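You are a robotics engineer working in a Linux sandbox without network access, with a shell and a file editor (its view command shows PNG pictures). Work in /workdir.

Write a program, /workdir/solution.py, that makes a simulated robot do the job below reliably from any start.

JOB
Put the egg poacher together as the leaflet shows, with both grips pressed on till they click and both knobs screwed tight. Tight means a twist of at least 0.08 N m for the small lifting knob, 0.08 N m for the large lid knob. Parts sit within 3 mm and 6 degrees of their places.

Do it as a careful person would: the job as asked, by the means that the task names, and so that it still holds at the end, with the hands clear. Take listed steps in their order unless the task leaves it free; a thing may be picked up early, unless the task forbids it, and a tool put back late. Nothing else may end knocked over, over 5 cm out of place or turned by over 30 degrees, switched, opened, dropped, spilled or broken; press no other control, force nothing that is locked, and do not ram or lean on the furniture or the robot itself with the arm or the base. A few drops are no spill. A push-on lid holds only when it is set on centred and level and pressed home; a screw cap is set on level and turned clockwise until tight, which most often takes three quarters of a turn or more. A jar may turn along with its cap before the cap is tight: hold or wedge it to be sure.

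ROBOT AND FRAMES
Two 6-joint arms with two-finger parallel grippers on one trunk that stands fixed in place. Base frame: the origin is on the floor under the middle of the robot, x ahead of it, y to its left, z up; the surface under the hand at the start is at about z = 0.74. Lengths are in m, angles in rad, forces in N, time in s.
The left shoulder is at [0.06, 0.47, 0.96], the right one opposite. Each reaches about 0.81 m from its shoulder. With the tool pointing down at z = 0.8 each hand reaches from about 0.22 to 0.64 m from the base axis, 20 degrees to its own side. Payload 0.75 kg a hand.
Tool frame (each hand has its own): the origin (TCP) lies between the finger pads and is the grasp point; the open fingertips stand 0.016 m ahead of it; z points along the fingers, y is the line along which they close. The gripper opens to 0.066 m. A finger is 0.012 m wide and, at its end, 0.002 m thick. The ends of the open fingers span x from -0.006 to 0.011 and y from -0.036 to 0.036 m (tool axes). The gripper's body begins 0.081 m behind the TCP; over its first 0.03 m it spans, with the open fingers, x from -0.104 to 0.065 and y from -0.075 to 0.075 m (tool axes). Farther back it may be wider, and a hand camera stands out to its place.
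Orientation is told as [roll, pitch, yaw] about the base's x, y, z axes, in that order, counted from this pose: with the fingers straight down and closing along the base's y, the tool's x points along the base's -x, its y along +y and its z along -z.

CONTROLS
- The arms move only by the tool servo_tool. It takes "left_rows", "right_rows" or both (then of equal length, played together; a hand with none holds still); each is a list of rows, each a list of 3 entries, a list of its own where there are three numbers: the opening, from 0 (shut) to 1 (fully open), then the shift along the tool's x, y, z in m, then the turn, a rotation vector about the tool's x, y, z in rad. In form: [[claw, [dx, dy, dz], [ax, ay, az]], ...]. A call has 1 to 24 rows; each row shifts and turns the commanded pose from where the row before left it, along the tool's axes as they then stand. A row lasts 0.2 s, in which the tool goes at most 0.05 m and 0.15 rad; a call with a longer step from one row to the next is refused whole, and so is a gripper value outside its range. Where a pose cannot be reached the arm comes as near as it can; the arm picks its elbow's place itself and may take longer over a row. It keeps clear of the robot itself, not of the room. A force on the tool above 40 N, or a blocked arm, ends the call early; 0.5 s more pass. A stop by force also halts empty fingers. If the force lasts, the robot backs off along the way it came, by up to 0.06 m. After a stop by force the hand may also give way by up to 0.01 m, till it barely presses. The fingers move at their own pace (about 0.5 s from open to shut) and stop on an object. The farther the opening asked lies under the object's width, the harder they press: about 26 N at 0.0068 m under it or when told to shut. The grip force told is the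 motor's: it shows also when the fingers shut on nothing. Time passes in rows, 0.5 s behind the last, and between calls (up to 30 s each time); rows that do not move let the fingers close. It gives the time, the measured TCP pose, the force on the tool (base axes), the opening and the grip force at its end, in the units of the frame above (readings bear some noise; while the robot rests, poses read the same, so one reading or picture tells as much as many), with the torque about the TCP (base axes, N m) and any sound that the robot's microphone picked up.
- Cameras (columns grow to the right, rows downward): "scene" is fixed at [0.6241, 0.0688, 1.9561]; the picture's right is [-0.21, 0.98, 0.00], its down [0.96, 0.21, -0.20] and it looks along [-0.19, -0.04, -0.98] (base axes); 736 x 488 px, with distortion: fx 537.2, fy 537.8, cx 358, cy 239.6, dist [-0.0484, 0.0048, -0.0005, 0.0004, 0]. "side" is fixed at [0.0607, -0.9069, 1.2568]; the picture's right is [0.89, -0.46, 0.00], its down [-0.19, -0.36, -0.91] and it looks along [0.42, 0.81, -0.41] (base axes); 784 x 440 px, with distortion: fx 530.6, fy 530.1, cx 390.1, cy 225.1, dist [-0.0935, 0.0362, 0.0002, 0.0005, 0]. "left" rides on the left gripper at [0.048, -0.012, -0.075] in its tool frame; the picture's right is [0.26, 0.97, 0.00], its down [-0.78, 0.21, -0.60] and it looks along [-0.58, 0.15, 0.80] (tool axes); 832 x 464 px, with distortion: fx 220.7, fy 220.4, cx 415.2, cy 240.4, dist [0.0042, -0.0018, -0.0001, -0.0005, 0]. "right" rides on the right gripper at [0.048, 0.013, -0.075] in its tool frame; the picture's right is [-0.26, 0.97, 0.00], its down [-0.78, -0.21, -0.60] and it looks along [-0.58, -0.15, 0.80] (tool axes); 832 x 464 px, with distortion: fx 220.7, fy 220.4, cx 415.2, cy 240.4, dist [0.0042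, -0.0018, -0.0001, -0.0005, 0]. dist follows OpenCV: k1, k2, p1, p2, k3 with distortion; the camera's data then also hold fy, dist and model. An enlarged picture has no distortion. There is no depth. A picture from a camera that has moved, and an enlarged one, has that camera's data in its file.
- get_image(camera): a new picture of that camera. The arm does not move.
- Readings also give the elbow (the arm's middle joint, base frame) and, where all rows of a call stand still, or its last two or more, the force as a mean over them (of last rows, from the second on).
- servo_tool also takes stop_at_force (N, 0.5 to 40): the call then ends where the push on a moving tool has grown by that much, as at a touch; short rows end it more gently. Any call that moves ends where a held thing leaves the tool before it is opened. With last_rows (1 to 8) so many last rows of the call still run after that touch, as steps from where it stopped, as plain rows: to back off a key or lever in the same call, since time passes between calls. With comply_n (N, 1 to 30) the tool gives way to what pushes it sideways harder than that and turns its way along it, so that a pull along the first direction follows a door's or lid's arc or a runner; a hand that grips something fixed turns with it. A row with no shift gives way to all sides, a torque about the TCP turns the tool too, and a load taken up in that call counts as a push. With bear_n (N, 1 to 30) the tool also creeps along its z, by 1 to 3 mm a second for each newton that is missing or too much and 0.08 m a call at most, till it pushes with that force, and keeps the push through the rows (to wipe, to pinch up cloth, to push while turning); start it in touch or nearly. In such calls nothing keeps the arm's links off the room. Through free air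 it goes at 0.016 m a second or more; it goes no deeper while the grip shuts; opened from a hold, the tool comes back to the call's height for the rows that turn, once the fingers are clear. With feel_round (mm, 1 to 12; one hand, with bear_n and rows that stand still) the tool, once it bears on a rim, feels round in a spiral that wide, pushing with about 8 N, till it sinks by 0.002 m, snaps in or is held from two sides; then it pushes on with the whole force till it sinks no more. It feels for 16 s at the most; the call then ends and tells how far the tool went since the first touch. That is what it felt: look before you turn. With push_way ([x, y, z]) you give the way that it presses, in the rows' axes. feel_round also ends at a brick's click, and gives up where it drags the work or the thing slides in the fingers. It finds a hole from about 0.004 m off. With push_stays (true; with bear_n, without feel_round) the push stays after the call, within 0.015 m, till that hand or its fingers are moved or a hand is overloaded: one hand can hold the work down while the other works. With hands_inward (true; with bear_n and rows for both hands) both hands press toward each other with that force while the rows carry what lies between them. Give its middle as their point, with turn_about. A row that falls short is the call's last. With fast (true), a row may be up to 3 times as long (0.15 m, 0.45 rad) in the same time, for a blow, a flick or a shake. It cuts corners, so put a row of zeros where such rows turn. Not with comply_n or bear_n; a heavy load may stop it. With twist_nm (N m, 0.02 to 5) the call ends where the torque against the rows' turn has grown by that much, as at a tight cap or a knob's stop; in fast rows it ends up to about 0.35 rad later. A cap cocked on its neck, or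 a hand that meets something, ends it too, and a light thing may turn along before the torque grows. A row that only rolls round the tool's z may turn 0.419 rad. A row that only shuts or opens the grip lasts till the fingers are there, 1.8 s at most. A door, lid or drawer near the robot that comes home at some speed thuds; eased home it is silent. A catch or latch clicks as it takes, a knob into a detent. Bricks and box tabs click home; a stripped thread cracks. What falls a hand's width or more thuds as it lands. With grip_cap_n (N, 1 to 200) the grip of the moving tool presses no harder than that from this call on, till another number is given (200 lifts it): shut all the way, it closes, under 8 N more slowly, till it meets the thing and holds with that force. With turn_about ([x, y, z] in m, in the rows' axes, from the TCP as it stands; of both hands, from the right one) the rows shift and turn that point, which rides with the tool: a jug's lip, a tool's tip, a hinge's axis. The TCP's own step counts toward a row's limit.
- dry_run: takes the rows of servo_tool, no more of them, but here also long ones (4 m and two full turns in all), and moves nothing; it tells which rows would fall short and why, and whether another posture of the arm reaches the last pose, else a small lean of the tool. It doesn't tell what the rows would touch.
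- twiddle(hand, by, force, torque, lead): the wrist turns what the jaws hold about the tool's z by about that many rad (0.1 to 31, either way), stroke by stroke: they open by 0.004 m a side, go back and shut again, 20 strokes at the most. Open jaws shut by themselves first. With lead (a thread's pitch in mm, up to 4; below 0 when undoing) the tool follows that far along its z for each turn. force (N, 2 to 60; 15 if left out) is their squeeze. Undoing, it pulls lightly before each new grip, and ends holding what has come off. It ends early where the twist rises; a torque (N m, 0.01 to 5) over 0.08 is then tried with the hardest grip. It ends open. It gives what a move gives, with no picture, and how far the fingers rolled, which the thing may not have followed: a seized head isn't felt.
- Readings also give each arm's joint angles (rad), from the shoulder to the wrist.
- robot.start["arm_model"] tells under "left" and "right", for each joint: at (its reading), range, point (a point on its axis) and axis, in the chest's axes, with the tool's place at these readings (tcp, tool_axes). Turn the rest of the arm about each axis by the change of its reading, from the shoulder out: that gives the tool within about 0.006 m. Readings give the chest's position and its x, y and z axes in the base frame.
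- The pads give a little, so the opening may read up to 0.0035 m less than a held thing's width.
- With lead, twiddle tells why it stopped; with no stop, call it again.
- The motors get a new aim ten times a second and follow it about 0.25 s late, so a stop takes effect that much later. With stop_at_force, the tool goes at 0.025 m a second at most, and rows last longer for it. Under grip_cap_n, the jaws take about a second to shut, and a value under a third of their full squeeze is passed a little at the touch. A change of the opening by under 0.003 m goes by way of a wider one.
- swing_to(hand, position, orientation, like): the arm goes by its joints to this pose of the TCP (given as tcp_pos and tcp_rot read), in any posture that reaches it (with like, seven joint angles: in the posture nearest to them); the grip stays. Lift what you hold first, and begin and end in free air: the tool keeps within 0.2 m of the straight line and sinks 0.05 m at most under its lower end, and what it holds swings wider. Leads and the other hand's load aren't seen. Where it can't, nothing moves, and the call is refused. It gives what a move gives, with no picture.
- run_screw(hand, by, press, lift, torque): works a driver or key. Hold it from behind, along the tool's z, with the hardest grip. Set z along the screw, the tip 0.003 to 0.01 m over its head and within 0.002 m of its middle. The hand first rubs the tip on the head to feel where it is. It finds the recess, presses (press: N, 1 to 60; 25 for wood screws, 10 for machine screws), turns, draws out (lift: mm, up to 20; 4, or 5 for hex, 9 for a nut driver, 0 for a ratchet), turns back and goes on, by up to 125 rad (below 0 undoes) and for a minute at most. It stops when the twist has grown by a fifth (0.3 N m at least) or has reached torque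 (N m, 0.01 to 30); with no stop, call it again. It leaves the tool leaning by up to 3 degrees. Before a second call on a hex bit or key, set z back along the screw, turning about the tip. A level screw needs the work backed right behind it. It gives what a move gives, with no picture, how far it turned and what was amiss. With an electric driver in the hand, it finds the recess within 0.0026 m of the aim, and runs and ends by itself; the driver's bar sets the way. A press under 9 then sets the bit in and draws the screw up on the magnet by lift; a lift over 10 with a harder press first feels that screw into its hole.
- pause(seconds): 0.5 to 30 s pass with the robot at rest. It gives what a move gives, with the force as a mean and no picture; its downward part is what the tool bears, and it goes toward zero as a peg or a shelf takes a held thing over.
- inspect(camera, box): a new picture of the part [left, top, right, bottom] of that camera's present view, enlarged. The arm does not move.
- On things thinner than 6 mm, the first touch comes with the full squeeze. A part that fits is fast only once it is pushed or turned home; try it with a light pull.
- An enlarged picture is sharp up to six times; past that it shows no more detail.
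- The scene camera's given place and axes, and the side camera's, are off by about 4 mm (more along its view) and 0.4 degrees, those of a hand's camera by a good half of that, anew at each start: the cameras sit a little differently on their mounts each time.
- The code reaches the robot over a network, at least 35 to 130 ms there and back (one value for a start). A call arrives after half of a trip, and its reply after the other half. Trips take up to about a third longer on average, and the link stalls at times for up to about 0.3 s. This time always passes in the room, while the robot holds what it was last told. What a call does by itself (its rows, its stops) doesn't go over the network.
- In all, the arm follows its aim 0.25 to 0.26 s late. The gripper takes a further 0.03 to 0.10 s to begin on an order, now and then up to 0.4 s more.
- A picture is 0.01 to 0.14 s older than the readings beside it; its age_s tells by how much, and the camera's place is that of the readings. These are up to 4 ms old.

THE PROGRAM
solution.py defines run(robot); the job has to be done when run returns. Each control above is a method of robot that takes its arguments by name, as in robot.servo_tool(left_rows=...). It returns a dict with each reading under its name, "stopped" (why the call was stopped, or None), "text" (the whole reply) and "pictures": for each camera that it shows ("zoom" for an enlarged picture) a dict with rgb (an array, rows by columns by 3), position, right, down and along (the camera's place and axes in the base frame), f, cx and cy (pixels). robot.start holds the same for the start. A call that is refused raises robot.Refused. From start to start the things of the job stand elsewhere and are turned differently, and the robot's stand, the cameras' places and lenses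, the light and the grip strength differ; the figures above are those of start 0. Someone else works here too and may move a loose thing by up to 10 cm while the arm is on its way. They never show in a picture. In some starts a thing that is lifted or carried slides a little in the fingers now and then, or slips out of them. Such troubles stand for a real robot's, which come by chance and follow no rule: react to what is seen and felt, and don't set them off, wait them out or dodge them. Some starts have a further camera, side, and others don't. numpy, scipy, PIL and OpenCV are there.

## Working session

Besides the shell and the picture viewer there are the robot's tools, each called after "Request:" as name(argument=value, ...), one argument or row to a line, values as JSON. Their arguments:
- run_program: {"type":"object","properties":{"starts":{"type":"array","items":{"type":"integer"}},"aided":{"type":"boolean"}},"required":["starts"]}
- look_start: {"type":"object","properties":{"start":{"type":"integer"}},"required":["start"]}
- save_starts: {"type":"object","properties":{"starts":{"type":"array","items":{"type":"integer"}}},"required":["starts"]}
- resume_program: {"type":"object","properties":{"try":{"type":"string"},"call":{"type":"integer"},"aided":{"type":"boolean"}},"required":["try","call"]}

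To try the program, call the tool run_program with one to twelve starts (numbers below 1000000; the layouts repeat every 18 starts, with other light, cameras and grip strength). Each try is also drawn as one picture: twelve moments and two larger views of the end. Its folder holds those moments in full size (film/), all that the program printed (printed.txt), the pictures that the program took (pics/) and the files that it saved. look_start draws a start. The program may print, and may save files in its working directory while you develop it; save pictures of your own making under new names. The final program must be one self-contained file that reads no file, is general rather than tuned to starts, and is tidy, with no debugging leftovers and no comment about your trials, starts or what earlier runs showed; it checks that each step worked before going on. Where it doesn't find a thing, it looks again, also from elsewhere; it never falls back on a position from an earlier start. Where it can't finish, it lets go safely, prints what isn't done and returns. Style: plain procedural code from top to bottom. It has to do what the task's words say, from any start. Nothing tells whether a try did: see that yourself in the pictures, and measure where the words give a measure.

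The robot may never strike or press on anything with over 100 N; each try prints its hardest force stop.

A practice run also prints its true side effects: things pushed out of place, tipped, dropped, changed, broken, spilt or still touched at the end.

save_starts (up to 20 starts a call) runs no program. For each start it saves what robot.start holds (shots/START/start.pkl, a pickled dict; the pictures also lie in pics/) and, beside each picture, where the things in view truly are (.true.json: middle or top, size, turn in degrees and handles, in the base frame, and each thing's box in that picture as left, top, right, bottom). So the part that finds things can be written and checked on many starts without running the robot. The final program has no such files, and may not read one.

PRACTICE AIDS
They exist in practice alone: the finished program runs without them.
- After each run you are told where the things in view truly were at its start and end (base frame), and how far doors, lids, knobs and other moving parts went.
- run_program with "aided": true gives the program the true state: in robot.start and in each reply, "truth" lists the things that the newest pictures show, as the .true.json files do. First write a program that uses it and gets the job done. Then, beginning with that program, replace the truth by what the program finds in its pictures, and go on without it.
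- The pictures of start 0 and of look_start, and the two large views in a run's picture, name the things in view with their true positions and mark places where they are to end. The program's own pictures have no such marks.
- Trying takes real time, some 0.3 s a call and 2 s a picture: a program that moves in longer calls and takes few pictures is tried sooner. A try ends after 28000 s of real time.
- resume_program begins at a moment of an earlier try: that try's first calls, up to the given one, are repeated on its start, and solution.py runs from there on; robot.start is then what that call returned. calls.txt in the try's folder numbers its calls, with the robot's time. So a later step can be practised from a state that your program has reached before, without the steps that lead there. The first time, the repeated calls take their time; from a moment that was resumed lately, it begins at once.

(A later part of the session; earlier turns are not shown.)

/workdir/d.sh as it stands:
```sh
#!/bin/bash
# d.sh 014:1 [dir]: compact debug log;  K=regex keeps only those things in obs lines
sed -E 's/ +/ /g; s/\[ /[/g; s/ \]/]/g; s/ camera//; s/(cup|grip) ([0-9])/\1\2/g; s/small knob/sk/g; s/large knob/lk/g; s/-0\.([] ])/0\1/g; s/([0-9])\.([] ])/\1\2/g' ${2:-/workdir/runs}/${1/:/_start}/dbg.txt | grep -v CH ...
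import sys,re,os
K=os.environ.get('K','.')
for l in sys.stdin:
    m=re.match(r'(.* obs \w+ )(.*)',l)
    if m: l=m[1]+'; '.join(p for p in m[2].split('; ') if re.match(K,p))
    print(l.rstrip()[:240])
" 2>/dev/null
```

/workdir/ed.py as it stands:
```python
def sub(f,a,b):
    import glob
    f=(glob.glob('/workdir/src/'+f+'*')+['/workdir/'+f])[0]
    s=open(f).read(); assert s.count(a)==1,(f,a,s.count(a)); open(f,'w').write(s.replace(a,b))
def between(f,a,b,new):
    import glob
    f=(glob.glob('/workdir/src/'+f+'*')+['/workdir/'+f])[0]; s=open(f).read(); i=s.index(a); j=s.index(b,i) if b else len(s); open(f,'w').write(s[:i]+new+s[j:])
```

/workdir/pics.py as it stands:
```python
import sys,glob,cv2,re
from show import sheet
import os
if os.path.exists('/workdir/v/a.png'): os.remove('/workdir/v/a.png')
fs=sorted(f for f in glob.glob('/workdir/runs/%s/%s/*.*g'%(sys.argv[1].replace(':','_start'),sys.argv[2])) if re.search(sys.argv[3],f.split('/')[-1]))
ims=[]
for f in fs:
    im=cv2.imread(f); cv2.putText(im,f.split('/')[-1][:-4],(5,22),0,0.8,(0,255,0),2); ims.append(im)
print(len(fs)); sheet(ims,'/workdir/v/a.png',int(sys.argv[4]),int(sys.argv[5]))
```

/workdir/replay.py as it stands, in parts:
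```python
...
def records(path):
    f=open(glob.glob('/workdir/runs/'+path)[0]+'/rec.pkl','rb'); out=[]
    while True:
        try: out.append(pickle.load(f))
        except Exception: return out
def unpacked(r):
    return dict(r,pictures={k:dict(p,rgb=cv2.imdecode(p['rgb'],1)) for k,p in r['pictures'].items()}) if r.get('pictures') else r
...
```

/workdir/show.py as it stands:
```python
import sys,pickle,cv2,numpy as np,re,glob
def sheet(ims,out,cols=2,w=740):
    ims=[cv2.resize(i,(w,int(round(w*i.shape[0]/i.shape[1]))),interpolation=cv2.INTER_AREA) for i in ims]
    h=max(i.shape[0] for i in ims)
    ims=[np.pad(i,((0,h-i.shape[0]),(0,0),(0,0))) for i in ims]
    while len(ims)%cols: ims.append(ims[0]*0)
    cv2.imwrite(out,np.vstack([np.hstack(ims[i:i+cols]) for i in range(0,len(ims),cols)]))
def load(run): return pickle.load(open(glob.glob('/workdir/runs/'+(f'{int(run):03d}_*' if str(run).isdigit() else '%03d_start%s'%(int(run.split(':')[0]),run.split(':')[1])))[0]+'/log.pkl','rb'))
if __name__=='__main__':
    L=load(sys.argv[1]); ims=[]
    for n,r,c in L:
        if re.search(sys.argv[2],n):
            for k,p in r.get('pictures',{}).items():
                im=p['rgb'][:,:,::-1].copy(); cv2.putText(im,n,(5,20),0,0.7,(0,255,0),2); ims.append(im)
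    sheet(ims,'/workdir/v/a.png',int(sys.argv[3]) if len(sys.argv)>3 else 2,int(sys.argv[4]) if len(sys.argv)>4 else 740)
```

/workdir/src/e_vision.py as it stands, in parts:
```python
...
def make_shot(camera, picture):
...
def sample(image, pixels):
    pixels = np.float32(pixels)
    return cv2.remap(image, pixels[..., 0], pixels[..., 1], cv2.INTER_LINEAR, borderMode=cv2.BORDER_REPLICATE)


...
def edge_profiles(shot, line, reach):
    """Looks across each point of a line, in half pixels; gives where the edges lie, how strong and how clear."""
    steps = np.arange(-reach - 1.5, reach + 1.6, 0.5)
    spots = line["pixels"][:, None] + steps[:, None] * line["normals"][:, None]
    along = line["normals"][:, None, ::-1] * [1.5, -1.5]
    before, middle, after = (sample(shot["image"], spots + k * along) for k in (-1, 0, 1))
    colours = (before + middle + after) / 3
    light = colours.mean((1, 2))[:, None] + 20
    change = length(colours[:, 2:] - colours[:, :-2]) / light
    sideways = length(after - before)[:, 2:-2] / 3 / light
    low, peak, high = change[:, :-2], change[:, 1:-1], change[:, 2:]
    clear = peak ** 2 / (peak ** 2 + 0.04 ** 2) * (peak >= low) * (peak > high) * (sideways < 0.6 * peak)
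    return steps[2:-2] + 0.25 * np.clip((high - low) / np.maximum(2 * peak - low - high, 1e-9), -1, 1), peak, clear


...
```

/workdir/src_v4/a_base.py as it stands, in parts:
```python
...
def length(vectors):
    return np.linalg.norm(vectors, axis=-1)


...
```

```bash
cd /workdir; cp -r src src_v5; K='grip1|pan' ./d.sh 020:11 | cut -c1-190 | grep -v ' cand ' | head -95
```

```text
[0 0s] STEP get_bearings
[3 6s] find board 0.83 (array([488., -2., 740]), 1, 1, 0)
[4 6s] find pan 0.92 (array([530., -0., 752]), -89, 0, 1)
[5 6s] find plate 0.93 (array([563., 309., 752]), -9, 0, 12)
[6 6s] find lid 0.96 (array([579., -348., 752]), 0, 0, 12)
[7 6s] find grip1 0.99 (array([329., -203., 751]), 3, 1, 12)
[8 6s] find grip2 1.00 (array([341., 416., 751]), -43, 4, 12)
[9 6s] find cup1 0.98 (array([331., 210., 752]), -32, 0, 12)
[10 6s] find cup2 0.99 (array([331., -486., 740]), -123, 0, 0)
[11 6s] find cup3 0.99 (array([360., -314., 752]), -90, 0, 0)
[12 6s] find cup4 0.98 (array([355., 114., 752]), 91, 0, 0)
[13 6s] find cup5 0.99 (array([358., -114., 752]), -90, 1, 0)
[14 6s] find cup6 0.94 (array([353., 313., 752]), 91, 0, 0)
[15 6s] find sk 1.00 (array([353., 36., 752]), 0, 0, 0)
[16 6s] find lk 0.88 (array([332., -36., 752]), -1, 1, 0)
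[18 24s] obs left
[20 26s] obs left
[22 32s] obs left pan 0.83/4 d[-1 0.9 0 0 0 0]
[25 39s] obs right grip1 0.89/10 d[1.9 1.4 0.9 1.7 -8.6 0.1]
[27 42s] obs right grip1 0.17/0 d[-0.9 -0.2 0.1 0 0.3 0]
[29 47s] obs right pan 0.83/4 d[-1 -0.4 0 0 0 -0.1]; grip1 0.98/7 d[-1.7 -0.7 1.2 -1 0.7 -0.1]
[30 51s] STEP fit_grip grip1
[30 51s] VIEW grip1 right cost 0.1 [0.24 -0.16 0.84]
[32 54s] obs right grip1 0.83/10 d[-1.4 0.3 -0.9 -0.7 0.5 -0.6]
[33 54s] VIEW grip1 right cost 0.3 [0.41 -0.24 0.84]
[36 62s] obs right grip1 1.00/10
[37 62s] FACES [([-1.0, -0.0, -0.1], 0.02), ([-0.1, -0.0, 1.0], 0.0), ([1.0, 0.1, 0.1], 0.02), ([-0.1, -0.0, 1.0], 0.01)]
[37 62s] PLAN grip1 right cost 0.3 pitch -10
[40 71s] obs right grip1 0.86/10 d[2.1 -1.7 -6.7 0.3 0.5 -0.2]
[42 74s] obs right grip1 0.86/10 d[0.5 1.6 -0.6 0.1 0.3 0.2]
[45 78s] lift [0 0 20]
[47 79s] obs right grip1 0.83/7 d[0.2 0.5 4.4 2.9 1.6 0.5]
[47 79s] inhand [1.35 -0.54 -4.83 -1.57 -2.8 -0.59] 0.0249
[49 84s] obs sceneZ pan 0.90/6
[50 84s] obs right pan 0.83/4; grip1 1.00/10 d[1.4 -0.8 2.4 1 -3.2 -1.3]
[52 86s] obs sceneZ pan 0.91/6
[53 86s] obs right pan 0.87/2; grip1 0.95/10
[54 86s] obs rightZ pan 0.77/0; grip1 0.99/6
[57 90s] lined d [0 -0.2 15.2 -0.1 0.1 0.1] F [-2.3, -2.1, 0.4] [-0.07, 0.02, -0.04] w 0.0249
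[58 91s] enter d [0.2 -0.1 11.8 -0.1 0.1 0.2] F [-4.2, -2.6, 2.8] [-0.03, 0.09, -0.04] w 0.0249
[59 92s] enter d [0.5 0.2 9 0 0.3 0.2] F [-4.8, -3.1, 0.9] [-0.03, 0.02, 0.0] w 0.0249
[60 94s] push5 d [-0.4 -0.4 2.1 -0.1 0.3 0] F [-1.0, 0.3, 11.1] [-0.16, 0.16, -0.02] w 0.0249
[61 95s] push9 d [-0.3 -0.3 2 0 0.1 0] F [-1.4, 0.1, 13.5] [-0.13, 0.0, -0.09] w 0.0249
[62 96s] push13 d [-0.3 -0.2 2 0 0.1 0] F [3.3, 2.6, 16.6] [-0.2, 0.14, 0.0] w 0.0249
[63 97s] push17 d [-0.3 -0.4 1.7 0 0.1 0] F [0.9, 0.3, 19.1] [-0.13, -0.08, 0.02] w 0.0252
[64 97s] obs sceneZ pan 0.91/6
[65 97s] obs right pan 0.88/2; grip1 0.95/10
[66 97s] obs rightZ pan 0.84/0; grip1 1.00/6
[66 97s] seated d [-0.6 -0.7 1.6 -0.5 0.2 0.1] F [0.9, 0.3, 19.1] [-0.13, -0.08, 0.02] w 0.0252
[68 100s] obs sceneZ pan 0.91/6
[69 100s] obs right pan 0.89/2; grip1 0.95/10
[70 100s] obs rightZ pan 0.83/0; grip1 0.99/5
[72 103s] lined d [-0.3 -0.5 15.3 0 -0.2 0.2] F [1.9, 1.7, 0.2] [-0.05, 0.05, 0.04] w 0.0252
[73 104s] enter d [0.4 -0.5 12.6 0 -0.2 0.1] F [-1.6, -1.0, 1.2] [-0.06, 0.04, 0.06] w 0.0252
[74 106s] enter d [-0.2 0 8.4 0.1 0.1 0] F [-4.8, -2.3, 0.8] [0.08, -0.03, 0.02] w 0.0252
[75 107s] push5 d [-0.8 -0.8 2.8 -0.1 0.4 -0.1] F [-6.4, -3.6, 9.6] [-0.12, 0.09, -0.01] w 0.0252
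[76 108s] push9 d [-0.6 -0.6 2.5 -0.2 0.6 -0.1] F [-5.2, -2.6, 15.4] [-0.17, 0.0, -0.02] w 0.0248
[77 109s] push13 d [-0.6 -0.6 2.5 -0.2 0.6 -0.1] F [-0.6, 0.8, 15.8] [-0.24, 0.14, -0.07] w 0.0248
[78 110s] push17 d [-0.6 -0.8 2.4 0 0.4 -0.1] F [3.5, 3.0, 17.5] [-0.21, 0.04, -0.03] w 0.0248
[79 110s] obs sceneZ pan 0.91/6
[80 110s] obs right pan 0.90/2; grip1 0.89/8 d[-0.8 0.2 -0.4 -0.1 -0.8 -0.2]
[81 110s] obs rightZ pan 0.88/0; grip1 0.99/5
[81 110s] seated d [-1.2 -0.8 1.6 -0.4 -0.1 0.1] F [3.5, 3.0, 17.5] [-0.21, 0.04, -0.03] w 0.0248
[83 113s] obs sceneZ pan 0.91/6
[84 113s] obs right pan 0.87/3; grip1 0.89/8
[85 113s] obs rightZ pan 0.86/0; grip1 1.00/5
[87 116s] lined d [0.3 0.6 15.3 0.6 0.2 0] F [1.2, -0.1, 0.8] [-0.08, 0.05, 0.06] w 0.0248
[88 118s] enter d [0.8 0.3 12.9 0.6 0.2 -0.1] F [-4.3, -3.4, 4.3] [0.08, 0.0, 0.03] w 0.0248
[89 119s] enter d [1.1 0.6 13 0.1 -0.3 0.1] F [0.0, -0.3, 8.6] [0.03, 0.19, 0.0] w 0.0248
[91 120s] obs sceneZ pan 0.90/6
[92 120s] obs right pan 0.90/3; grip1 0.90/8 d[0.2 0 0.1 0.6 1 0.1]
[93 120s] obs rightZ pan 0.85/0; grip1 1.00/5
[95 123s] lined d [1.1 1 16.4 0.2 -0.3 0.3] F [5.8, 3.4, -2.2] [-0.07, 0.01, 0.05] w 0.0248
[96 125s] enter d [-0.1 -0.1 8 -0.4 0.1 -0.2] F [-1.2, -1.8, 1.8] [-0.04, 0.07, 0.05] w 0.0248
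[97 127s] push5 d [-0.4 -0.3 1.8 -0.6 0 -0.3] F [-2.6, -1.4, 12.9] [-0.24, 0.17, -0.02] w 0.0248
[98 128s] push9 d [-0.4 -0.3 1.7 -0.7 -0.1 -0.2] F [0.0, 0.2, 16.3] [-0.27, 0.14, -0.02] w 0.0248
[99 129s] push13 d [-0.3 -0.4 1.6 -0.4 0 -0.3] F [-1.5, -0.5, 19.8] [-0.29, 0.05, 0.0] w 0.0248
[100 129s] obs sceneZ pan 0.90/6
[101 129s] obs right pan 0.89/2; grip1 0.89/8
[102 129s] obs rightZ pan 0.88/0; grip1 1.00/6
[102 129s] seated d [-0.5 -0.5 2 0 -0.3 -0.5] F [-1.5, -0.5, 19.8] [-0.29, 0.05, 0.0] w 0.0248
[104 131s] obs sceneZ pan 0.92/6
[105 131s] obs right pan 0.88/2; grip1 0.95/10
[106 131s] obs rightZ pan 0.74/0; grip1 1.00/5
[106 131s] lined d [-0.8 0.3 15.1 -0.6 0.8 -0.5] F [0.7, 0.6, -2.1] [-0.01, -0.05, -0.04] w 0.0248
[107 134s] enter d [-0.7 0.2 12.1 0 -0.1 0.2] F [3.4, 3.8, -0.4] [-0.06, 0.01, -0.05] w 0.0248
[108 135s] enter d [-0.5 0.2 11.7 0 -0.3 0.2] F [-1.9, 0.2, 4.9] [-0.01, -0.01, -0.05] w 0.0248
[109 136s] enter d [-0.6 0 11.6 0 -0.3 0.2] F [-2.3, -3.2, 4.3] [-0.09, 0.11, -0.04] w 0.0248
[111 137s] obs sceneZ pan 0.90/6
[112 137s] obs right pan 0.88/3; grip1 0.90/8
[113 137s] obs rightZ pan 0.77/0; grip1 0.98/6
[115 140s] lined d [1.8 -0.7 15.8 0 0.3 -0.3] F [-3.8, -3.8, 0.2] [-0.06, -0.01, 0.05] w 0.0248
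[116 142s] enter d [1.1 0.4 12.1 0.4 0.3 -0.3] F [0.7, 0.4, 2.9] [-0.05, 0.07, -0.01] w 0.0248
[117 143s] enter d [1.1 0.4 11.6 0.4 0.3 -0.2] F [-0.4, -0.1, 7.2] [-0.04, 0.21, -0.08] w 0.0248
[119 144s] obs sceneZ pan 0.90/6
```

```bash
cd /workdir && cat > crop.py <<'EOF'
"""crop.py RUN:start name-regex calls cols -> v/a.png: crops of overlays around the green/magenta points (whole if no box)"""
import sys,cv2,numpy as np,os
from show import sheet
run=sys.argv[1].replace(':','_start'); base=os.environ.get('B','/workdir/runs'); ims=[]
for a in sys.argv[3:]:
    c,x,y,r=map(int,a.split(','))
    im=cv2.imread(f'{base}/{run}/ov/{c:03d}.jpg'); M=np.float32([[260/r,0,260-x*260/r],[0,260/r,260-y*260/r]])
    im=cv2.warpAffine(im,M,(520,520),flags=cv2.INTER_CUBIC); cv2.putText(im,str(c),(5,22),0,0.8,(0,255,0),2); ims.append(im)
sheet(ims,'/workdir/v/a.png',int(sys.argv[2]),520)
EOF
python3 pics.py 020:11 ov '^0(32|36|40|42|47|50)' 2 832
```

```text
6
```

View /workdir/v/a.png

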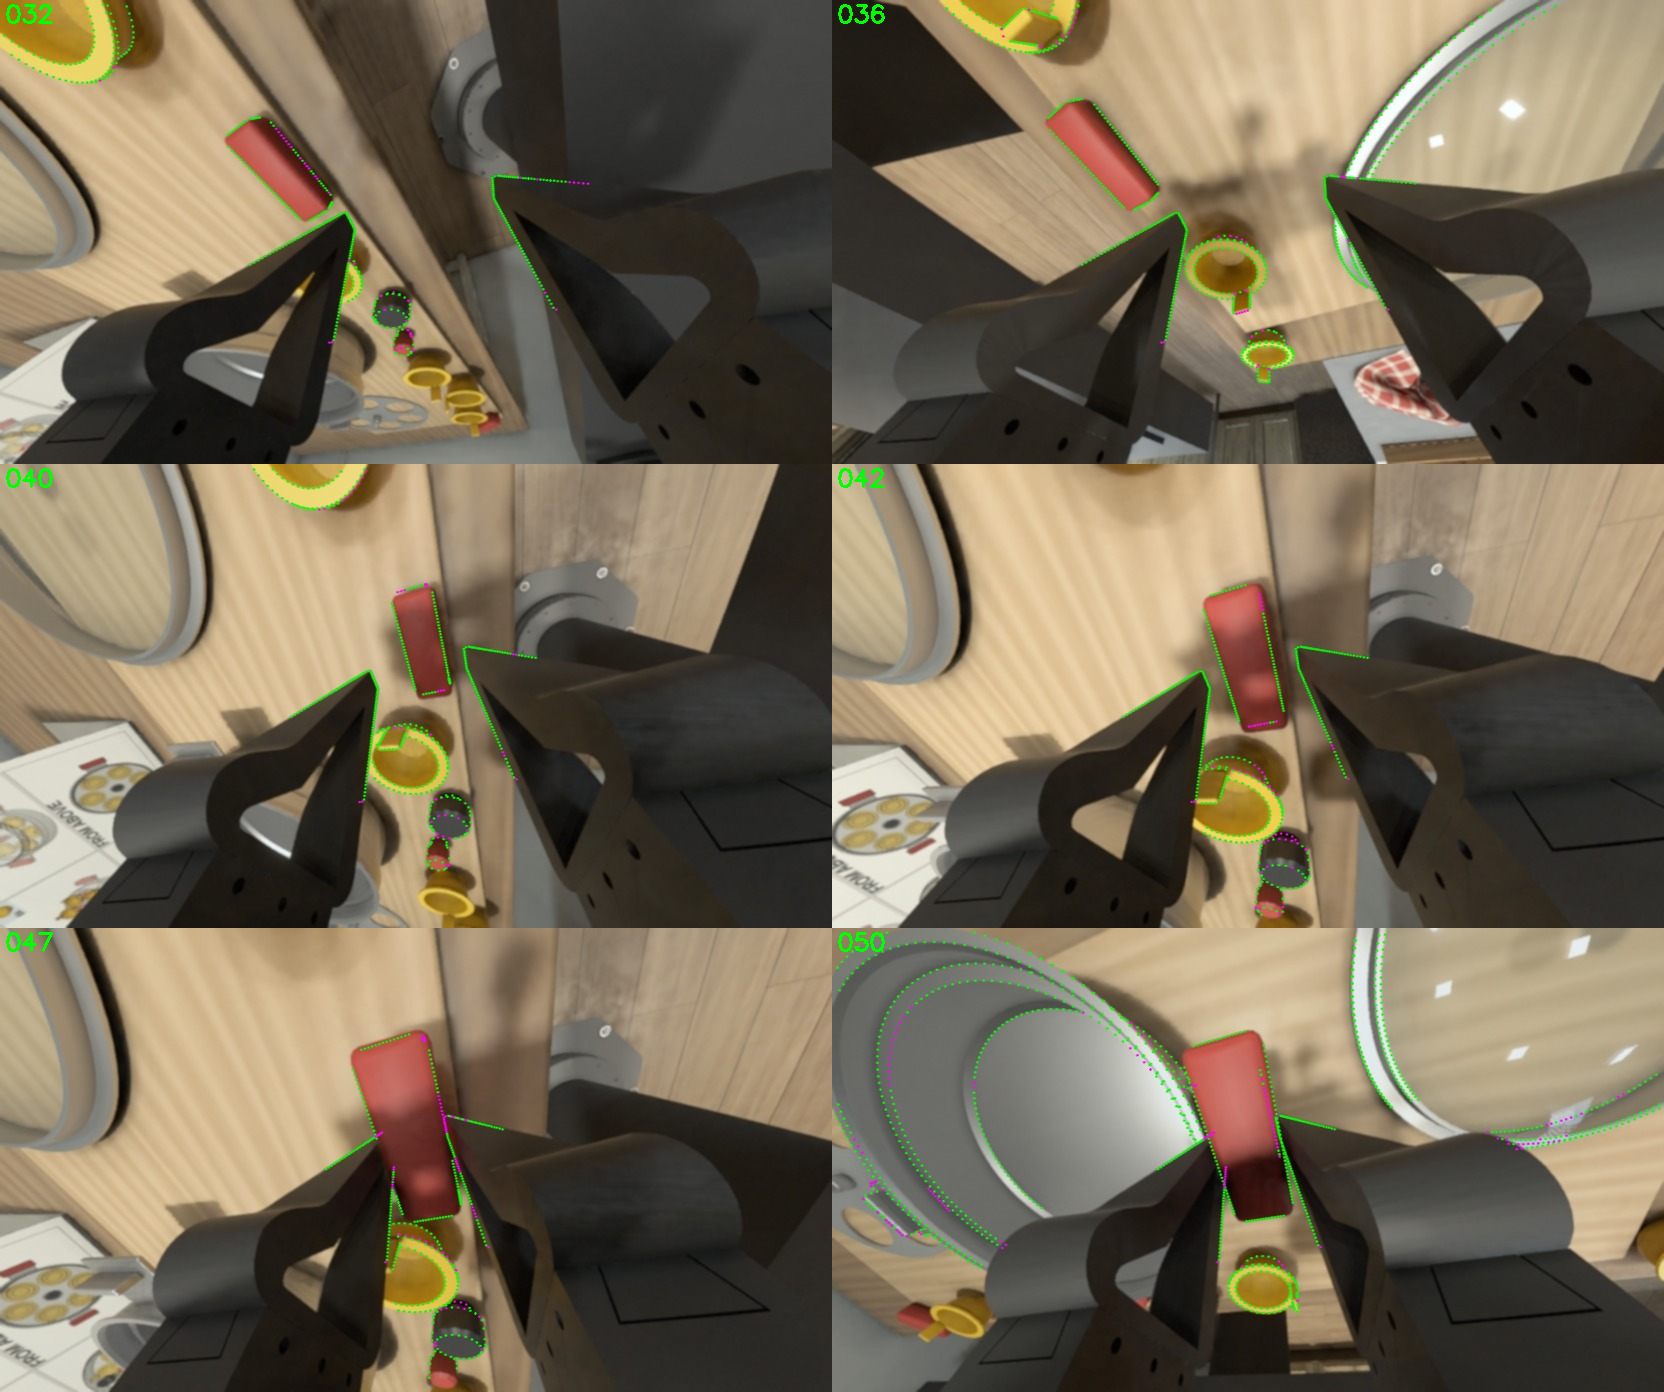

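```bash
cd /workdir && K='grip1' ./d.sh 020:13 | cut -c1-170 | grep -vE ' cand |obs \w+ *$|find (cup|sk|lk|pan|plate|lid|board)' | head -70
```

```text
[0 0s] STEP get_bearings
[7 6s] find grip1 0.93 (array([308., 501., 752]), -99, 90, 0)
[8 6s] find grip2 1.00 (array([334., -462., 746]), 3, 11, 12)
[18 24s] obs left grip1 0.97/10 d[4.2 -1.3 0 -0.2 0 0.2]
[20 26s] obs left grip1 0.93/9
[30 49s] STEP fit_grip grip1
[30 49s] VIEW grip1 left cost 40.7 [0.33 0.57 0.83]
[30 49s] VIEW grip1 left cost 0.1 [0.34 0.42 0.83]
[32 52s] obs left grip1 0.86/10 d[-0.1 -0.5 1 -1.7 0.2 -0.5]
[32 52s] MISHAP the cup1 is not where it was
[50 60s] VIEW grip1 left cost 43.8 [0.33 0.57 0.83]
[50 60s] VIEW grip1 left cost 0.2 [0.34 0.42 0.83]
[53 70s] obs left grip1 0.86/10
[54 70s] FACES [([0.0, 0.0, 1.0], 0.01), ([-0.2, -1.0, 0.0], 0.03)]
[54 70s] REST grip1 left cost 0.1 [355.09 391.63 761.17] 88 40
[56 73s] obs left grip1 0.89/10 d[0.4 0.5 5.5 -6 0.9 -0.2]
[58 75s] obs left grip1 0.86/10 d[-0.3 0.2 1.4 -3 0.4 0.1]
[61 79s] MISHAP the fingers missed the grip1
[67 87s] find grip1 0.92 (array([313., 522., 752]), 81, 90, 0)
[79 87s] VIEW grip1 left cost 0.2 [0.35 0.42 0.83]
[82 100s] obs left grip1 0.92/10 d[-0.3 -1.6 0.7 -1.2 -0.3 -0.5]
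[83 100s] VIEW grip1 left cost 38.0 [0.36 0.57 0.83]
[83 100s] FACES [([-0.0, 0.0, 1.0], 0.01), ([-0.2, -1.0, 0.0], 0.04)]
[83 100s] REST grip1 left cost 0.1 [355.15 391.55 761.17] 89 40
[85 104s] obs left grip1 0.86/10 d[0.5 0.7 5.3 -6 1.7 0.5]
[87 105s] obs left grip1 0.85/10 d[-0.3 0.1 2 -2.1 0.1 0]
[91 110s] MISHAP the fingers missed the grip1
[97 120s] find grip1 0.95 (array([309., 491., 752]), -100, 90, 0)
[109 120s] VIEW grip1 left cost 38.3 [0.31 0.56 0.83]
[109 120s] VIEW grip1 left cost 0.2 [0.34 0.41 0.83]
[112 133s] obs left grip1 0.84/10 d[-0.3 -1.7 0.7 -0.7 -0.1 -0.4]
[113 133s] FACES [([-0.0, 0.0, 1.0], 0.01), ([-0.2, -1.0, 0.0], 0.03)]
[113 133s] REST grip1 left cost 0.1 [355.19 391.46 761.17] 89 40
[115 137s] obs left grip1 0.86/10 d[0 0.7 5.8 -6.4 1.8 0.5]
[117 138s] obs left grip1 0.73/10 d[-0.3 -0.1 0.7 -0.9 -0.3 0.2]
[119 141s] MISHAP the fingers missed the grip1
[125 150s] find grip1 0.94 (array([312., 510., 753]), 81, 89, 0)
[137 150s] VIEW grip1 left cost 0.2 [0.34 0.41 0.83]
[140 163s] obs left grip1 0.89/10
[141 163s] VIEW grip1 left cost 19.1 [0.32 0.56 0.83]
[141 163s] FACES [([-0.0, 0.0, 1.0], 0.01), ([-0.2, -1.0, 0.0], 0.03)]
[141 163s] REST grip1 left cost 0.1 [355.09 391.38 761.17] 88 40
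[143 167s] obs left grip1 0.88/10 d[0 0.8 5.3 -5.6 2 0.8]
[145 169s] obs left grip1 0.85/10 d[-0.2 0 1.3 -2.7 0.7 0.2]
[148 172s] MISHAP the fingers missed the grip1
[154 182s] find grip1 0.91 (array([312., 509., 753]), 80, 91, 0)
[166 182s] VIEW grip1 left cost 0.2 [0.34 0.41 0.83]
[169 194s] obs left grip1 0.91/10 d[-0.3 -1.3 0.4 -1.3 -0.4 -0.7]
[170 194s] VIEW grip1 left cost 15.0 [0.32 0.56 0.83]
[170 194s] FACES [([-0.0, 0.0, 1.0], 0.01), ([-0.2, -1.0, 0.0], 0.02)]
[170 194s] REST grip1 left cost 0.1 [355.03 391.23 761.17] 90 40
[172 198s] obs left grip1 0.84/10 d[0.2 0.3 5 -6.6 1.8 0.6]
[174 200s] obs left grip1 0.87/10 d[-0.3 0.3 1.7 -2.5 0.8 0.2]
[177 204s] MISHAP the fingers missed the grip1
[183 212s] find grip1 0.91 (array([312., 506., 753]), 81, 89, 0)
[195 212s] VIEW grip1 left cost 0.2 [0.34 0.4 0.83]
[198 225s] obs left grip1 0.88/10 d[0 -0.4 0.2 -0.8 -0.3 -1]
[199 225s] VIEW grip1 left cost 11.7 [0.33 0.55 0.83]
[199 225s] FACES [([-0.0, 0.0, 1.0], 0.01), ([-0.2, -1.0, 0.0], 0.04)]
[199 225s] REST grip1 left cost 0.1 [355.03 391.21 761.17] 88 40
[201 229s] obs left grip1 0.88/10 d[0.1 0.7 5.4 -5.8 2.3 1.1]
[203 230s] obs left grip1 0.86/10 d[-0.5 0 1.3 -2.3 0.6 0.2]
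[206 234s] MISHAP the fingers missed the grip1
[212 244s] find grip1 0.95 (array([308., 475., 752]), -100, 90, 0)
[224 244s] VIEW grip1 left cost 0.9 [0.33 0.54 0.83]
[227 256s] obs left grip1 0.88/10 d[0.8 1.6 -0.1 0.9 0.1 0.3]
[228 256s] VIEW grip1 left cost 0.2 [0.34 0.39 0.83]
[230 261s] obs left grip1 0.85/10 d[-1.1 -2.5 0.4 -1.3 0.4 -0.4]
[231 261s] FACES [([-0.0, -0.0, 1.0], 0.01), ([0.2, 1.0, 0.0], 0.01), ([0.0, 0.0, 1.0], 0.01), ([-0.2, -1.0, 0.0], 0.02)]
[231 261s] PLAN grip1 left cost 0.1 pitch -15
```

```bash
cd /workdir && ./d.sh 020:4 | grep -E 'CUPS|MISS cup|plate left|MISHAP|FINAL' | cut -c1-200 | head -70; for s in 4 5; do grep FINAL runs/020_start$s/dbg.txt | sed 's/  */ /g'; done
```

```text
[95 142s] PLAN plate left cost 0.2 pitch 20
[235 423s] CUPS cup1 0.7 left; cup2 0.6 left; cup3 0.9 right; cup4 0.7 right; cup5 0.5 left; cup6 0.7 right |
[263 453s] MISS cup5 [1.05 -0.09 0.23 0.24]
[263 453s] CUPS cup1 0.5 left; cup2 0.5 left; cup3 0.9 right; cup4 0.7 right; cup6 0.7 right | [1.1 -0.1 0.2 0.2]
[290 485s] MISS cup1 [1.27 -0.53 0.35 0.61]
[290 485s] CUPS cup2 0.5 left; cup3 0.9 right; cup4 0.7 right; cup6 0.7 right | [1.3 -0.5 0.4 0.6]; [1 0.1 0 0.3]
[317 518s] MISS cup2 [0.4 -0.17 0.33 1.08]
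[317 518s] CUPS cup3 0.9 right; cup4 0.7 right; cup6 0.7 right | [0.8 -0.6 0.9 0]; [0.4 -0.2 0.3 1.1]; [1 0 0.1 0.3]
[350 556s] MISS cup4 [0.13 0.1 0.3 0.32]
[350 556s] CUPS cup3 1.3 right; cup6 1.1 left | [0.7 -0.5 1.2 0.1]; [0.4 0 0.1 0]; [0.1 0.1 0.3 0.3]; [1 0 0 0.3]
[386 598s] MISS cup6 [1.13 -0.23 0.14 0.98]
[386 598s] CUPS cup3 inf right | [0.7 -0.6 1.2 0.1]; [0.3 0 0.3 0.1]; [0.4 0 0.2 0.1]; [1 0.1 0.1 0.3]; [1.1 -0.2 0.1 1]
[446 670s] MISS cup3 [2.92 0 0.16 0.14]
[446 670s] CUPS cup3 inf None | [1.3 0.1 0.5 0.3]; [0.4 0.1 0.3 0.1]; [2.9 0 0.2 0.1]; [0.3 0 0.1 0.2]; [1 0.2 0.1 0.4]; [1.3 0 0.3 2.2]
[464 696s] plate left 0.0 [1.1 0.13 0.26 0.02]
[467 698s] CUPS cup3 inf None | [1.2 0.2 0.5 0.2]; [0.5 0.3 0.3 0]; [2.7 -0.3 0.4 0.3]; [0.3 -0.2 0.3 0.2]; [1 0 0.2 0.4]; [1.3 0.3 0.4 2.1]
[484 720s] plate left 0.1 [0.92 0.23 0.27 0.12]
[487 722s] CUPS cup3 34.9 left | [1.2 0.4 0.5 0.2]; [0.5 0.1 0.2 0]; [2.7 -0.2 0.4 0.4]; [0.3 0.1 0.1 0.2]; [0.9 -0.2 0.2 0.4]; [1.3 0.2 0.5 1.9]
[505 747s] plate left -0.2 [0.75 0.19 0.1 0.2]
[508 749s] CUPS cup3 33.0 right | [1 0.2 0.3 0.3]; [0.5 0 0.1 0]; [2.8 0 0.2 0.5]; [0.4 0.1 0 0.2]; [0.9 -0.1 0.1 0.4]; [1.2 0.1 0.3 2]
[527 774s] plate left -0.2 [0.17 0.18 0.11 0.19]
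[530 777s] CUPS cup3 33.7 left | [0.9 0.1 0.2 0.3]; [0.4 0 0.1 0.1]; [2.8 0.1 0.2 0.5]; [0.5 0.1 0.1 0.3]; [0.9 0 0.1 0.4]; [1.2 0 0.2 2]
[549 801s] plate left -0.0 [0.87 0.2 0.09 0.03]
[552 804s] CUPS cup3 34.5 left | [0.9 0.1 0.2 0.3]; [0.4 0 0.1 0.1]; [2.9 0.1 0.2 0.7]; [0.6 0.1 0.1 0.3]; [0.9 0.1 0.1 0.4]; [1.1 -0.1 0.2 2]
[570 828s] plate left 0.2 [1.26 0.21 0.08 0.15]
[573 830s] CUPS cup3 inf None | [0.9 0 0.1 0.3]; [0.4 0.1 0.2 0.1]; [2.9 0 0.2 0.7]; [0.5 -0.1 0.2 0.3]; [0.9 0.2 0 0.4]; [1.2 0 0.1 2]
[592 856s] plate left 0.0 [0.14 0.23 0.3 0.01]
[595 858s] CUPS cup3 inf None | [1 0.3 0.4 0.3]; [0.5 0.2 0.3 0.1]; [2.8 -0.4 0.5 0.7]; [0.4 -0.2 0.3 0.3]; [1 -0.1 0.3 0.4]; [1.3 0.4 0.4 2]
[614 883s] plate left 0.1 [0.59 0.28 0.25 0.13]
[617 885s] CUPS cup3 inf None | [1 0.4 0.3 0.3]; [0.5 -0.1 0.1 0.1]; [2.8 -0.2 0.3 0.7]; [0.5 0.1 0.1 0.4]; [0.9 -0.2 0.3 0.4]; [1.3 0.2 0.4 2]
[634 908s] plate left -0.2 [0.44 0.21 0.11 0.17]
[637 911s] CUPS cup3 37.4 left | [0.9 0.1 0.2 0.4]; [0.4 0 0.1 0.1]; [2.9 0 0.2 0.8]; [0.6 0.1 0.1 0.4]; [0.9 0 0.2 0.4]; [1.2 0 0.2 2]
[658 937s] plate left -0.1 [1.31 0.24 0.08 0.06]
[661 940s] CUPS cup3 inf None | [0.9 0.1 0.1 0.3]; [0.4 0 0.1 0.1]; [2.9 0 0.2 0.8]; [0.6 0.1 0.1 0.4]; [0.9 0 0.1 0.5]; [1.2 0 0.2 2]
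[679 962s] plate left 0.0 [0.46 0.26 0.04 0.05]
[682 964s] CUPS cup3 38.7 left | [0.8 0 0.1 0.4]; [0.4 0 0.2 0.1]; [2.9 0 0.2 0.8]; [0.6 0 0.1 0.4]; [0.9 0.1 0.1 0.5]; [1.2 0 0.1 2]
[700 989s] plate left 0.2 [1.17 0.86 0.59 0.17]
[703 992s] CUPS cup3 27.7 left | [1 0.1 0.5 0.4]; [0.7 0.6 0.6 0.1]; [2.8 -0.7 0.7 0.8]; [0.4 -0.6 0.6 0.4]; [1.1 0 0.5 0.4]; [1 -0.5 0.4 1.6]
[720 1015s] plate left 0.0 [1.29 0.28 0.22 0]
[723 1017s] CUPS cup3 inf None | [0.8 0.2 0.2 0.7]; [0.5 0.1 0.2 0.2]; [2.8 -0.3 0.4 0.8]; [0.5 -0.1 0.2 0.4]; [0.9 -0.1 0.3 0.4]; [0.9 -0.6 0.7 1.7]
[743 1042s] plate left 0.3 [1.47 0.44 0.36 0.3]
[746 1045s] CUPS cup3 28.4 left | [0.9 0.3 0.1 0.6]; [0.5 -0.1 0.2 0.2]; [2.8 -0.3 0.4 0.9]; [0.5 0.1 0.2 0.4]; [0.9 -0.3 0.4 0.4]; [1.1 -0.2 0.3 1.8]
[764 1069s] plate left -0.0 [0.36 0.27 0.07 0.02]
[767 1072s] CUPS cup3 29.3 left | [0.8 0 0.2 0.6]; [0.4 0 0.1 0.2]; [2.9 0 0.2 0.9]; [0.6 0 0.1 0.4]; [0.9 0 0.1 0.5]; [1.1 -0.5 0.5 1.9]
[783 1094s] plate left 0.3 [0.42 0.71 0.49 0.3]
[786 1098s] CUPS cup3 19.4 left | [0.7 -0.7 0.7 0.6]; [0.4 0.2 0.7 0.2]; [3.1 0.6 0.5 0.9]; [0.8 -0.2 0.7 0.4]; [2 -0.3 0.3 0.9]; [0.9 -0.9 1 1.9]
[804 1123s] plate left -0.0 [0.29 0.31 0.21 0]
[807 1126s] CUPS cup3 37.3 left | [0.8 -0.3 0.3 0.6]; [1.3 0 0.5 0.4]; [2.9 0.1 0.3 0.9]; [0.7 -0.2 0.3 0.4]; [1.6 -0.2 0.5 1.2]; [1.1 -0.5 0.7 1.9]
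[825 1151s] plate left -0.3 [1.08 0.56 0.34 0.26]
[828 1154s] MISHAP the cups do not sit true
[835 1162s] CUPS cup3 inf None | [0.9 -0.2 0.3 0.6]; [1.4 0.2 0.8 0.3]; [2.9 -0.3 0.5 0.9]; [0.6 -0.4 0.4 0.4]; [1.9 -0.1 0.3 0.7]; [1.2 0 0.4 1.9]
[854 1188s] plate left -0.1 [1.1 0.22 0.22 0.11]
[857 1191s] CUPS cup3 inf None | [0.9 0.1 0.1 0.6]; [1.2 0 0.4 0.4]; [2.8 -0.3 0.4 0.9]; [0.5 -0.1 0.2 0.4]; [1.8 -0.4 0.4 0.9]; [1.2 -0.1 0.2 1.9]
[879 1219s] plate left 0.5 [1.1 0.43 0.35 0.51]
[882 1221s] CUPS cup3 30.5 right | [1 0.4 0.2 0.6]; [1.1 -0.3 0.5 0.4]; [2.8 -0.2 0.4 0.9]; [0.5 0.2 0.2 0.4]; [1.9 -0.2 1.1 1]; [1.3 -0.1 0.3 2]
[901 1247s] plate left -0.1 [0.93 0.31 0.08 0.07]
[904 1249s] CUPS cup3 21.0 right | [0.8 0 0.2 0.6]; [1.2 -0.2 0.1 0.4]; [2.9 0.1 0.1 1]; [0.6 0 0.1 0.4]; [1.8 0.1 0.7 0.9]; [1.2 -0.3 0.4 2]
[921 1273s] plate left -0.1 [0.13 0.36 0.16 0.06]
[924 1276s] CUPS cup3 28.0 left | [0.8 -0.1 0.3 0.6]; [1.2 -0.2 0.1 0.4]; [3 0.2 0.1 1]; [0.7 0.1 0.2 0.5]; [1.7 0.1 0.4 0.8]; [1.2 -0.5 0.5 2]
[942 1299s] plate left 0.1 [0.69 0.35 0.17 0.1]
[945 1302s] CUPS cup3 33.2 left | [0.8 -0.2 0.2 0.6]; [1.2 0 0 0.4]; [2.9 0.1 0.2 1]; [0.7 -0.1 0.2 0.5]; [1.7 0.2 0.4 0.8]; [1.2 -0.3 0.4 2]
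[961 1325s] plate left -0.2 [0.62 0.34 0.18 0.15]
[964 1328s] CUPS cup3 41.2 left | [0.8 0 0.2 0.6]; [1.2 0.1 0.2 0.4]; [2.9 -0.1 0.3 1]; [0.6 -0.2 0.2 0.5]; [1.6 0 0.3 0.9]; [1.3 -0.1 0.2 2]
[980 1349s] plate left -0.1 [0.89 0.26 0.08 0.08]
[983 1351s] CUPS cup3 inf None | [0.8 0 0.1 0.6]; [1.2 0 0.2 0.4]; [2.9 -0.1 0.3 1]; [0.6 -0.1 0.1 0.5]; [1.6 -0.1 0.2 0.8]; [1.3 -0.1 0.2 2]
[1000 1373s] plate left 0.1 [0.53 0.36 0.26 0.11]
[1003 1376s] CUPS cup3 inf None | [0.9 0.3 0.1 0.6]; [1.2 -0.2 0.4 0.4]; [2.8 -0.2 0.3 1]; [0.6 0.1 0.2 0.5]; [1.5 -0.3 0.2 0.8]; [1.4 0 0.2 2]
[1023 1402s] plate left 0.1 [1.14 0.18 0.23 0.08]
[1026 1404s] CUPS cup3 inf None | [1.1 0.2 0.4 0.6]; [1.5 0.1 0.6 0.7]; [2.9 0.2 0.1 1]; [0.7 0.2 0.2 0.5]; [1.5 -0.1 0.1 0.8]; [1.3 -0.3 0.4 2]
[1047 1432s] plate left -0.0 [1.36 0.27 0.26 0.03]
[1247 1726s] FINAL plate [1.2 0.1 0.1 0.6]; lid [1.4 0.3 0.1 6.4]; grip 1 [ 0.4 -0.1 0.7 0.3]; grip 2 [0.1 0.7 0.7 0.2]; cup 1 [1. 0.4 0.5 0.5]; cup 2 [1.8 0.1 0.6 0.2]; cup 3 [ 1.4 -0. 1.2 1.6]; cup 4 [ 1.2 -0.1 1.2 1.2]; cup 5 [ 1.7 -0.1 0.3 0.9]; cup 6 [ 0.6 -0.2 1.9 6.1]; small knob [ 0. -0.3 0.2 0. ]; large knob [0.1 0.3 0.2 0. ] skew 0.6
[815 1102s] FINAL plate [ 0.8 -0. 0.3 0.5]; lid [1.2 0.2 0.1 0.2]; grip 1 [0.2 0.7 0.6 0.4]; grip 2 [0.5 0.2 0.2 0.1]; cup 1 [1.6 0. 0.2 1.3]; cup 2 [ 1. -0.1 0.1 1.3]; cup 3 [0.9 0.3 0.3 0.4]; cup 4 [ 1.6 1.3 2.9 10.5]; cup 5 [0.1 0.4 0.4 0.5]; cup 6 [1.8 0.2 0.2 1.3]; small knob [ 0.1 -0.1 0.3 0. ]; large knob [0.2 0.2 0.2 0. ] skew -0.5
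```

```bash
cd /workdir && cat > hk.py <<'EOF'
from show import sheet
ims=[]
for run,calls in (("020_start11",[(40,420,180,70),(42,410,190,90)]),("020_start13",[(7,368,244,240),(54,416,232,230),(56,420,200,100)])):
    R=records(run)
    for c,x,y,r in calls:
        rep_=unpacked(R[c][2]); cam,p=list(rep_['pictures'].items())[0]; sh=make_shot('scene',p)
        M=np.float32([[190/r,0,190-x*190/r],[0,190/r,190-y*190/r]])
        a=cv2.warpAffine(np.uint8(255*(p['rgb'][:,:,::-1]/255)**0.7),M,(380,380),flags=cv2.INTER_CUBIC)
        b=cv2.warpAffine(np.uint8(255*sh['tints']['red']),M,(380,380),flags=cv2.INTER_LINEAR)
        ims.append(np.vstack([a,np.dstack([b]*3)]))
cv2.imwrite('/workdir/v/a.png',np.hstack(ims))
EOF
python3 replay.py x hk.py
```

```text
(no output)
```

View /workdir/v/a.png

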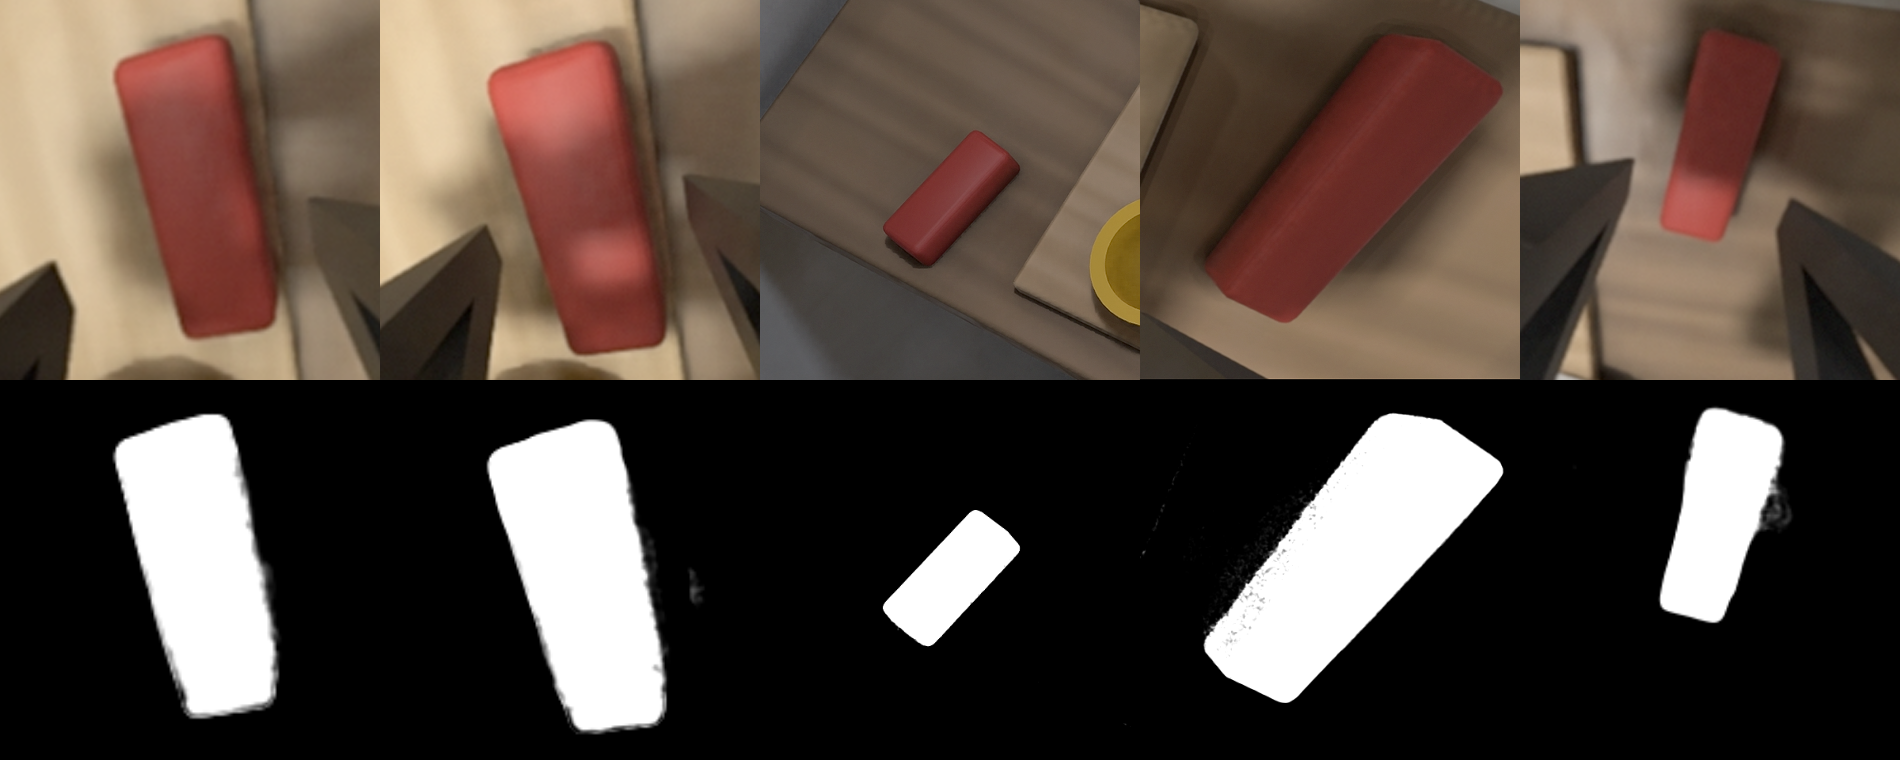

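```bash
cd /workdir && python3 - <<'EOF'
from ed import *
sub('e_','''    sideways = length(after - before)[:, 2:-2] / 3 / light
    low, peak, high = change[:, :-2], change[:, 1:-1], change[:, 2:]
    clear = peak ** 2 / (peak ** 2 + 0.04 ** 2) * (peak >= low) * (peak > high) * (sideways < 0.6 * peak)
''','''    sideways, trust = length(after - before)[:, 2:-2] / 3 / light, 1
    if line["tint"] == "red":
        # The outline of a red part lies where the red ends, also if its shaded side is as dark as its shadow.
        red = [sample(shot["tints"]["red"], spots + k * line["normals"][:, None]) * line["outline"][:, None]
               for k in (-2, 0, 2)]
        change = np.hypot(change, 0.08 * (red[1][:, 2:] - red[1][:, :-2]))
        trust = ((1 - 0.85 * red[2]) * (1 - 0.4 * (line["outline"][:, None] - red[0])))[:, 2:-2]
    low, peak, high = change[:, :-2], change[:, 1:-1], change[:, 2:]
    clear = trust * peak ** 2 / (peak ** 2 + 0.04 ** 2) * (peak >= low) * (peak > high) * (sideways < 0.6 * peak)
''')
EOF
(python3 replay.py 020:11 56 & python3 replay.py 020:13 60; wait); for s in 11 13; do K='grip1' ./d.sh 020:$s /tmp/rp | cut -c1-170 | grep -vE 'obs \w+ *$|(cand|find) (cup|sk|lk|pan|plate|lid|board)' | head -40; done
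```

```text
Trying again: the cup 1 is not where it was.
[0 0s] STEP get_bearings
[7 6s] cand grip1 1.00 [330 -203 747] 1
[7 6s] find grip1 1.00 (array([329., -203., 751]), 3, 1, 12)
[8 6s] cand grip2 1.00 [342 418 747] 4
[8 6s] find grip2 1.00 (array([341., 416., 752]), -43, 4, 12)
[25 39s] obs right grip1 0.78/10 d[1.3 0.8 0.9 -0.2 -6.3 -0.5]
[29 47s] obs right grip1 0.98/7 d[-2.2 -0.2 0.2 0.6 3.2 0.2]
[30 51s] STEP fit_grip grip1
[30 51s] VIEW grip1 right cost 0.1 [0.24 -0.16 0.84]
[32 54s] obs right grip1 0.83/10 d[-0.8 0.2 -0.6 -0.6 0.8 0]
[33 54s] VIEW grip1 right cost 0.3 [0.41 -0.24 0.84]
[36 62s] obs right grip1 1.00/10
[37 62s] FACES [([-1.0, -0.0, -0.0], 0.02), ([-0.0, 0.0, 1.0], 0.0), ([1.0, 0.1, 0.0], 0.02), ([-0.0, -0.0, 1.0], 0.01)]
[37 62s] PLAN grip1 right cost 0.3 pitch -10
[40 71s] obs right grip1 0.85/10 d[-0.3 -0.2 0 -0.1 1.4 -0.4]
[42 74s] obs right grip1 0.78/10
[45 78s] lift [0 0 20]
[47 79s] obs right grip1 0.83/8 d[1.8 -1.5 0.5 -2.2 0.2 -1.9]
[47 79s] inhand [3.91 1.64 -7.74 26.23 -9.79 -176] 0.0249
[50 84s] obs right grip1 0.81/8 d[0.6 0 1.4 3.1 -2 -0.3]
[53 86s] obs right grip1 0.84/8 d[-1 0.8 -1.8 1.3 3.3 1.1]
[54 86s] obs rightZ grip1 1.00/5 d[-0.2 0.1 -0.6 -0.1 0.9 0.3]
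[0 0s] STEP get_bearings
[7 6s] cand grip1 0.94 [309 510 743] 1
[7 6s] find grip1 0.94 (array([308., 516., 739]), -99, 1, 0)
[8 6s] cand grip2 1.00 [331 -459 747] 12
[8 6s] find grip2 1.00 (array([331., -459., 746]), 3, 12, 12)
[20 26s] obs left grip1 1.00/9 d[1.1 0.5 0 0 0 0.9]
[30 49s] STEP fit_grip grip1
[30 49s] VIEW grip1 left cost 31.6 [0.33 0.57 0.83]
[30 49s] VIEW grip1 left cost 0.1 [0.34 0.42 0.83]
[32 52s] obs left grip1 1.00/10
[32 52s] MISHAP the cup1 is not where it was
[50 60s] VIEW grip1 left cost 31.7 [0.33 0.57 0.83]
[50 60s] VIEW grip1 left cost 0.2 [0.34 0.42 0.83]
[53 70s] obs left grip1 1.00/10
[54 70s] FACES [([-0.2, -1.0, 0.0], 0.03), ([-0.0, 0.0, 1.0], 0.01)]
[54 70s] PLAN grip1 left cost 0.1 pitch -15
[56 73s] obs left grip1 0.97/10
[58 75s] obs left grip1 0.84/10
```

```bash
cd /workdir && B=/tmp/rp python3 crop.py 020:11 3 32,280,168,70 40,420,180,70 42,410,190,90 47,405,200,115 53,405,200,115 54,416,232,300
```

```text
(no output)
```

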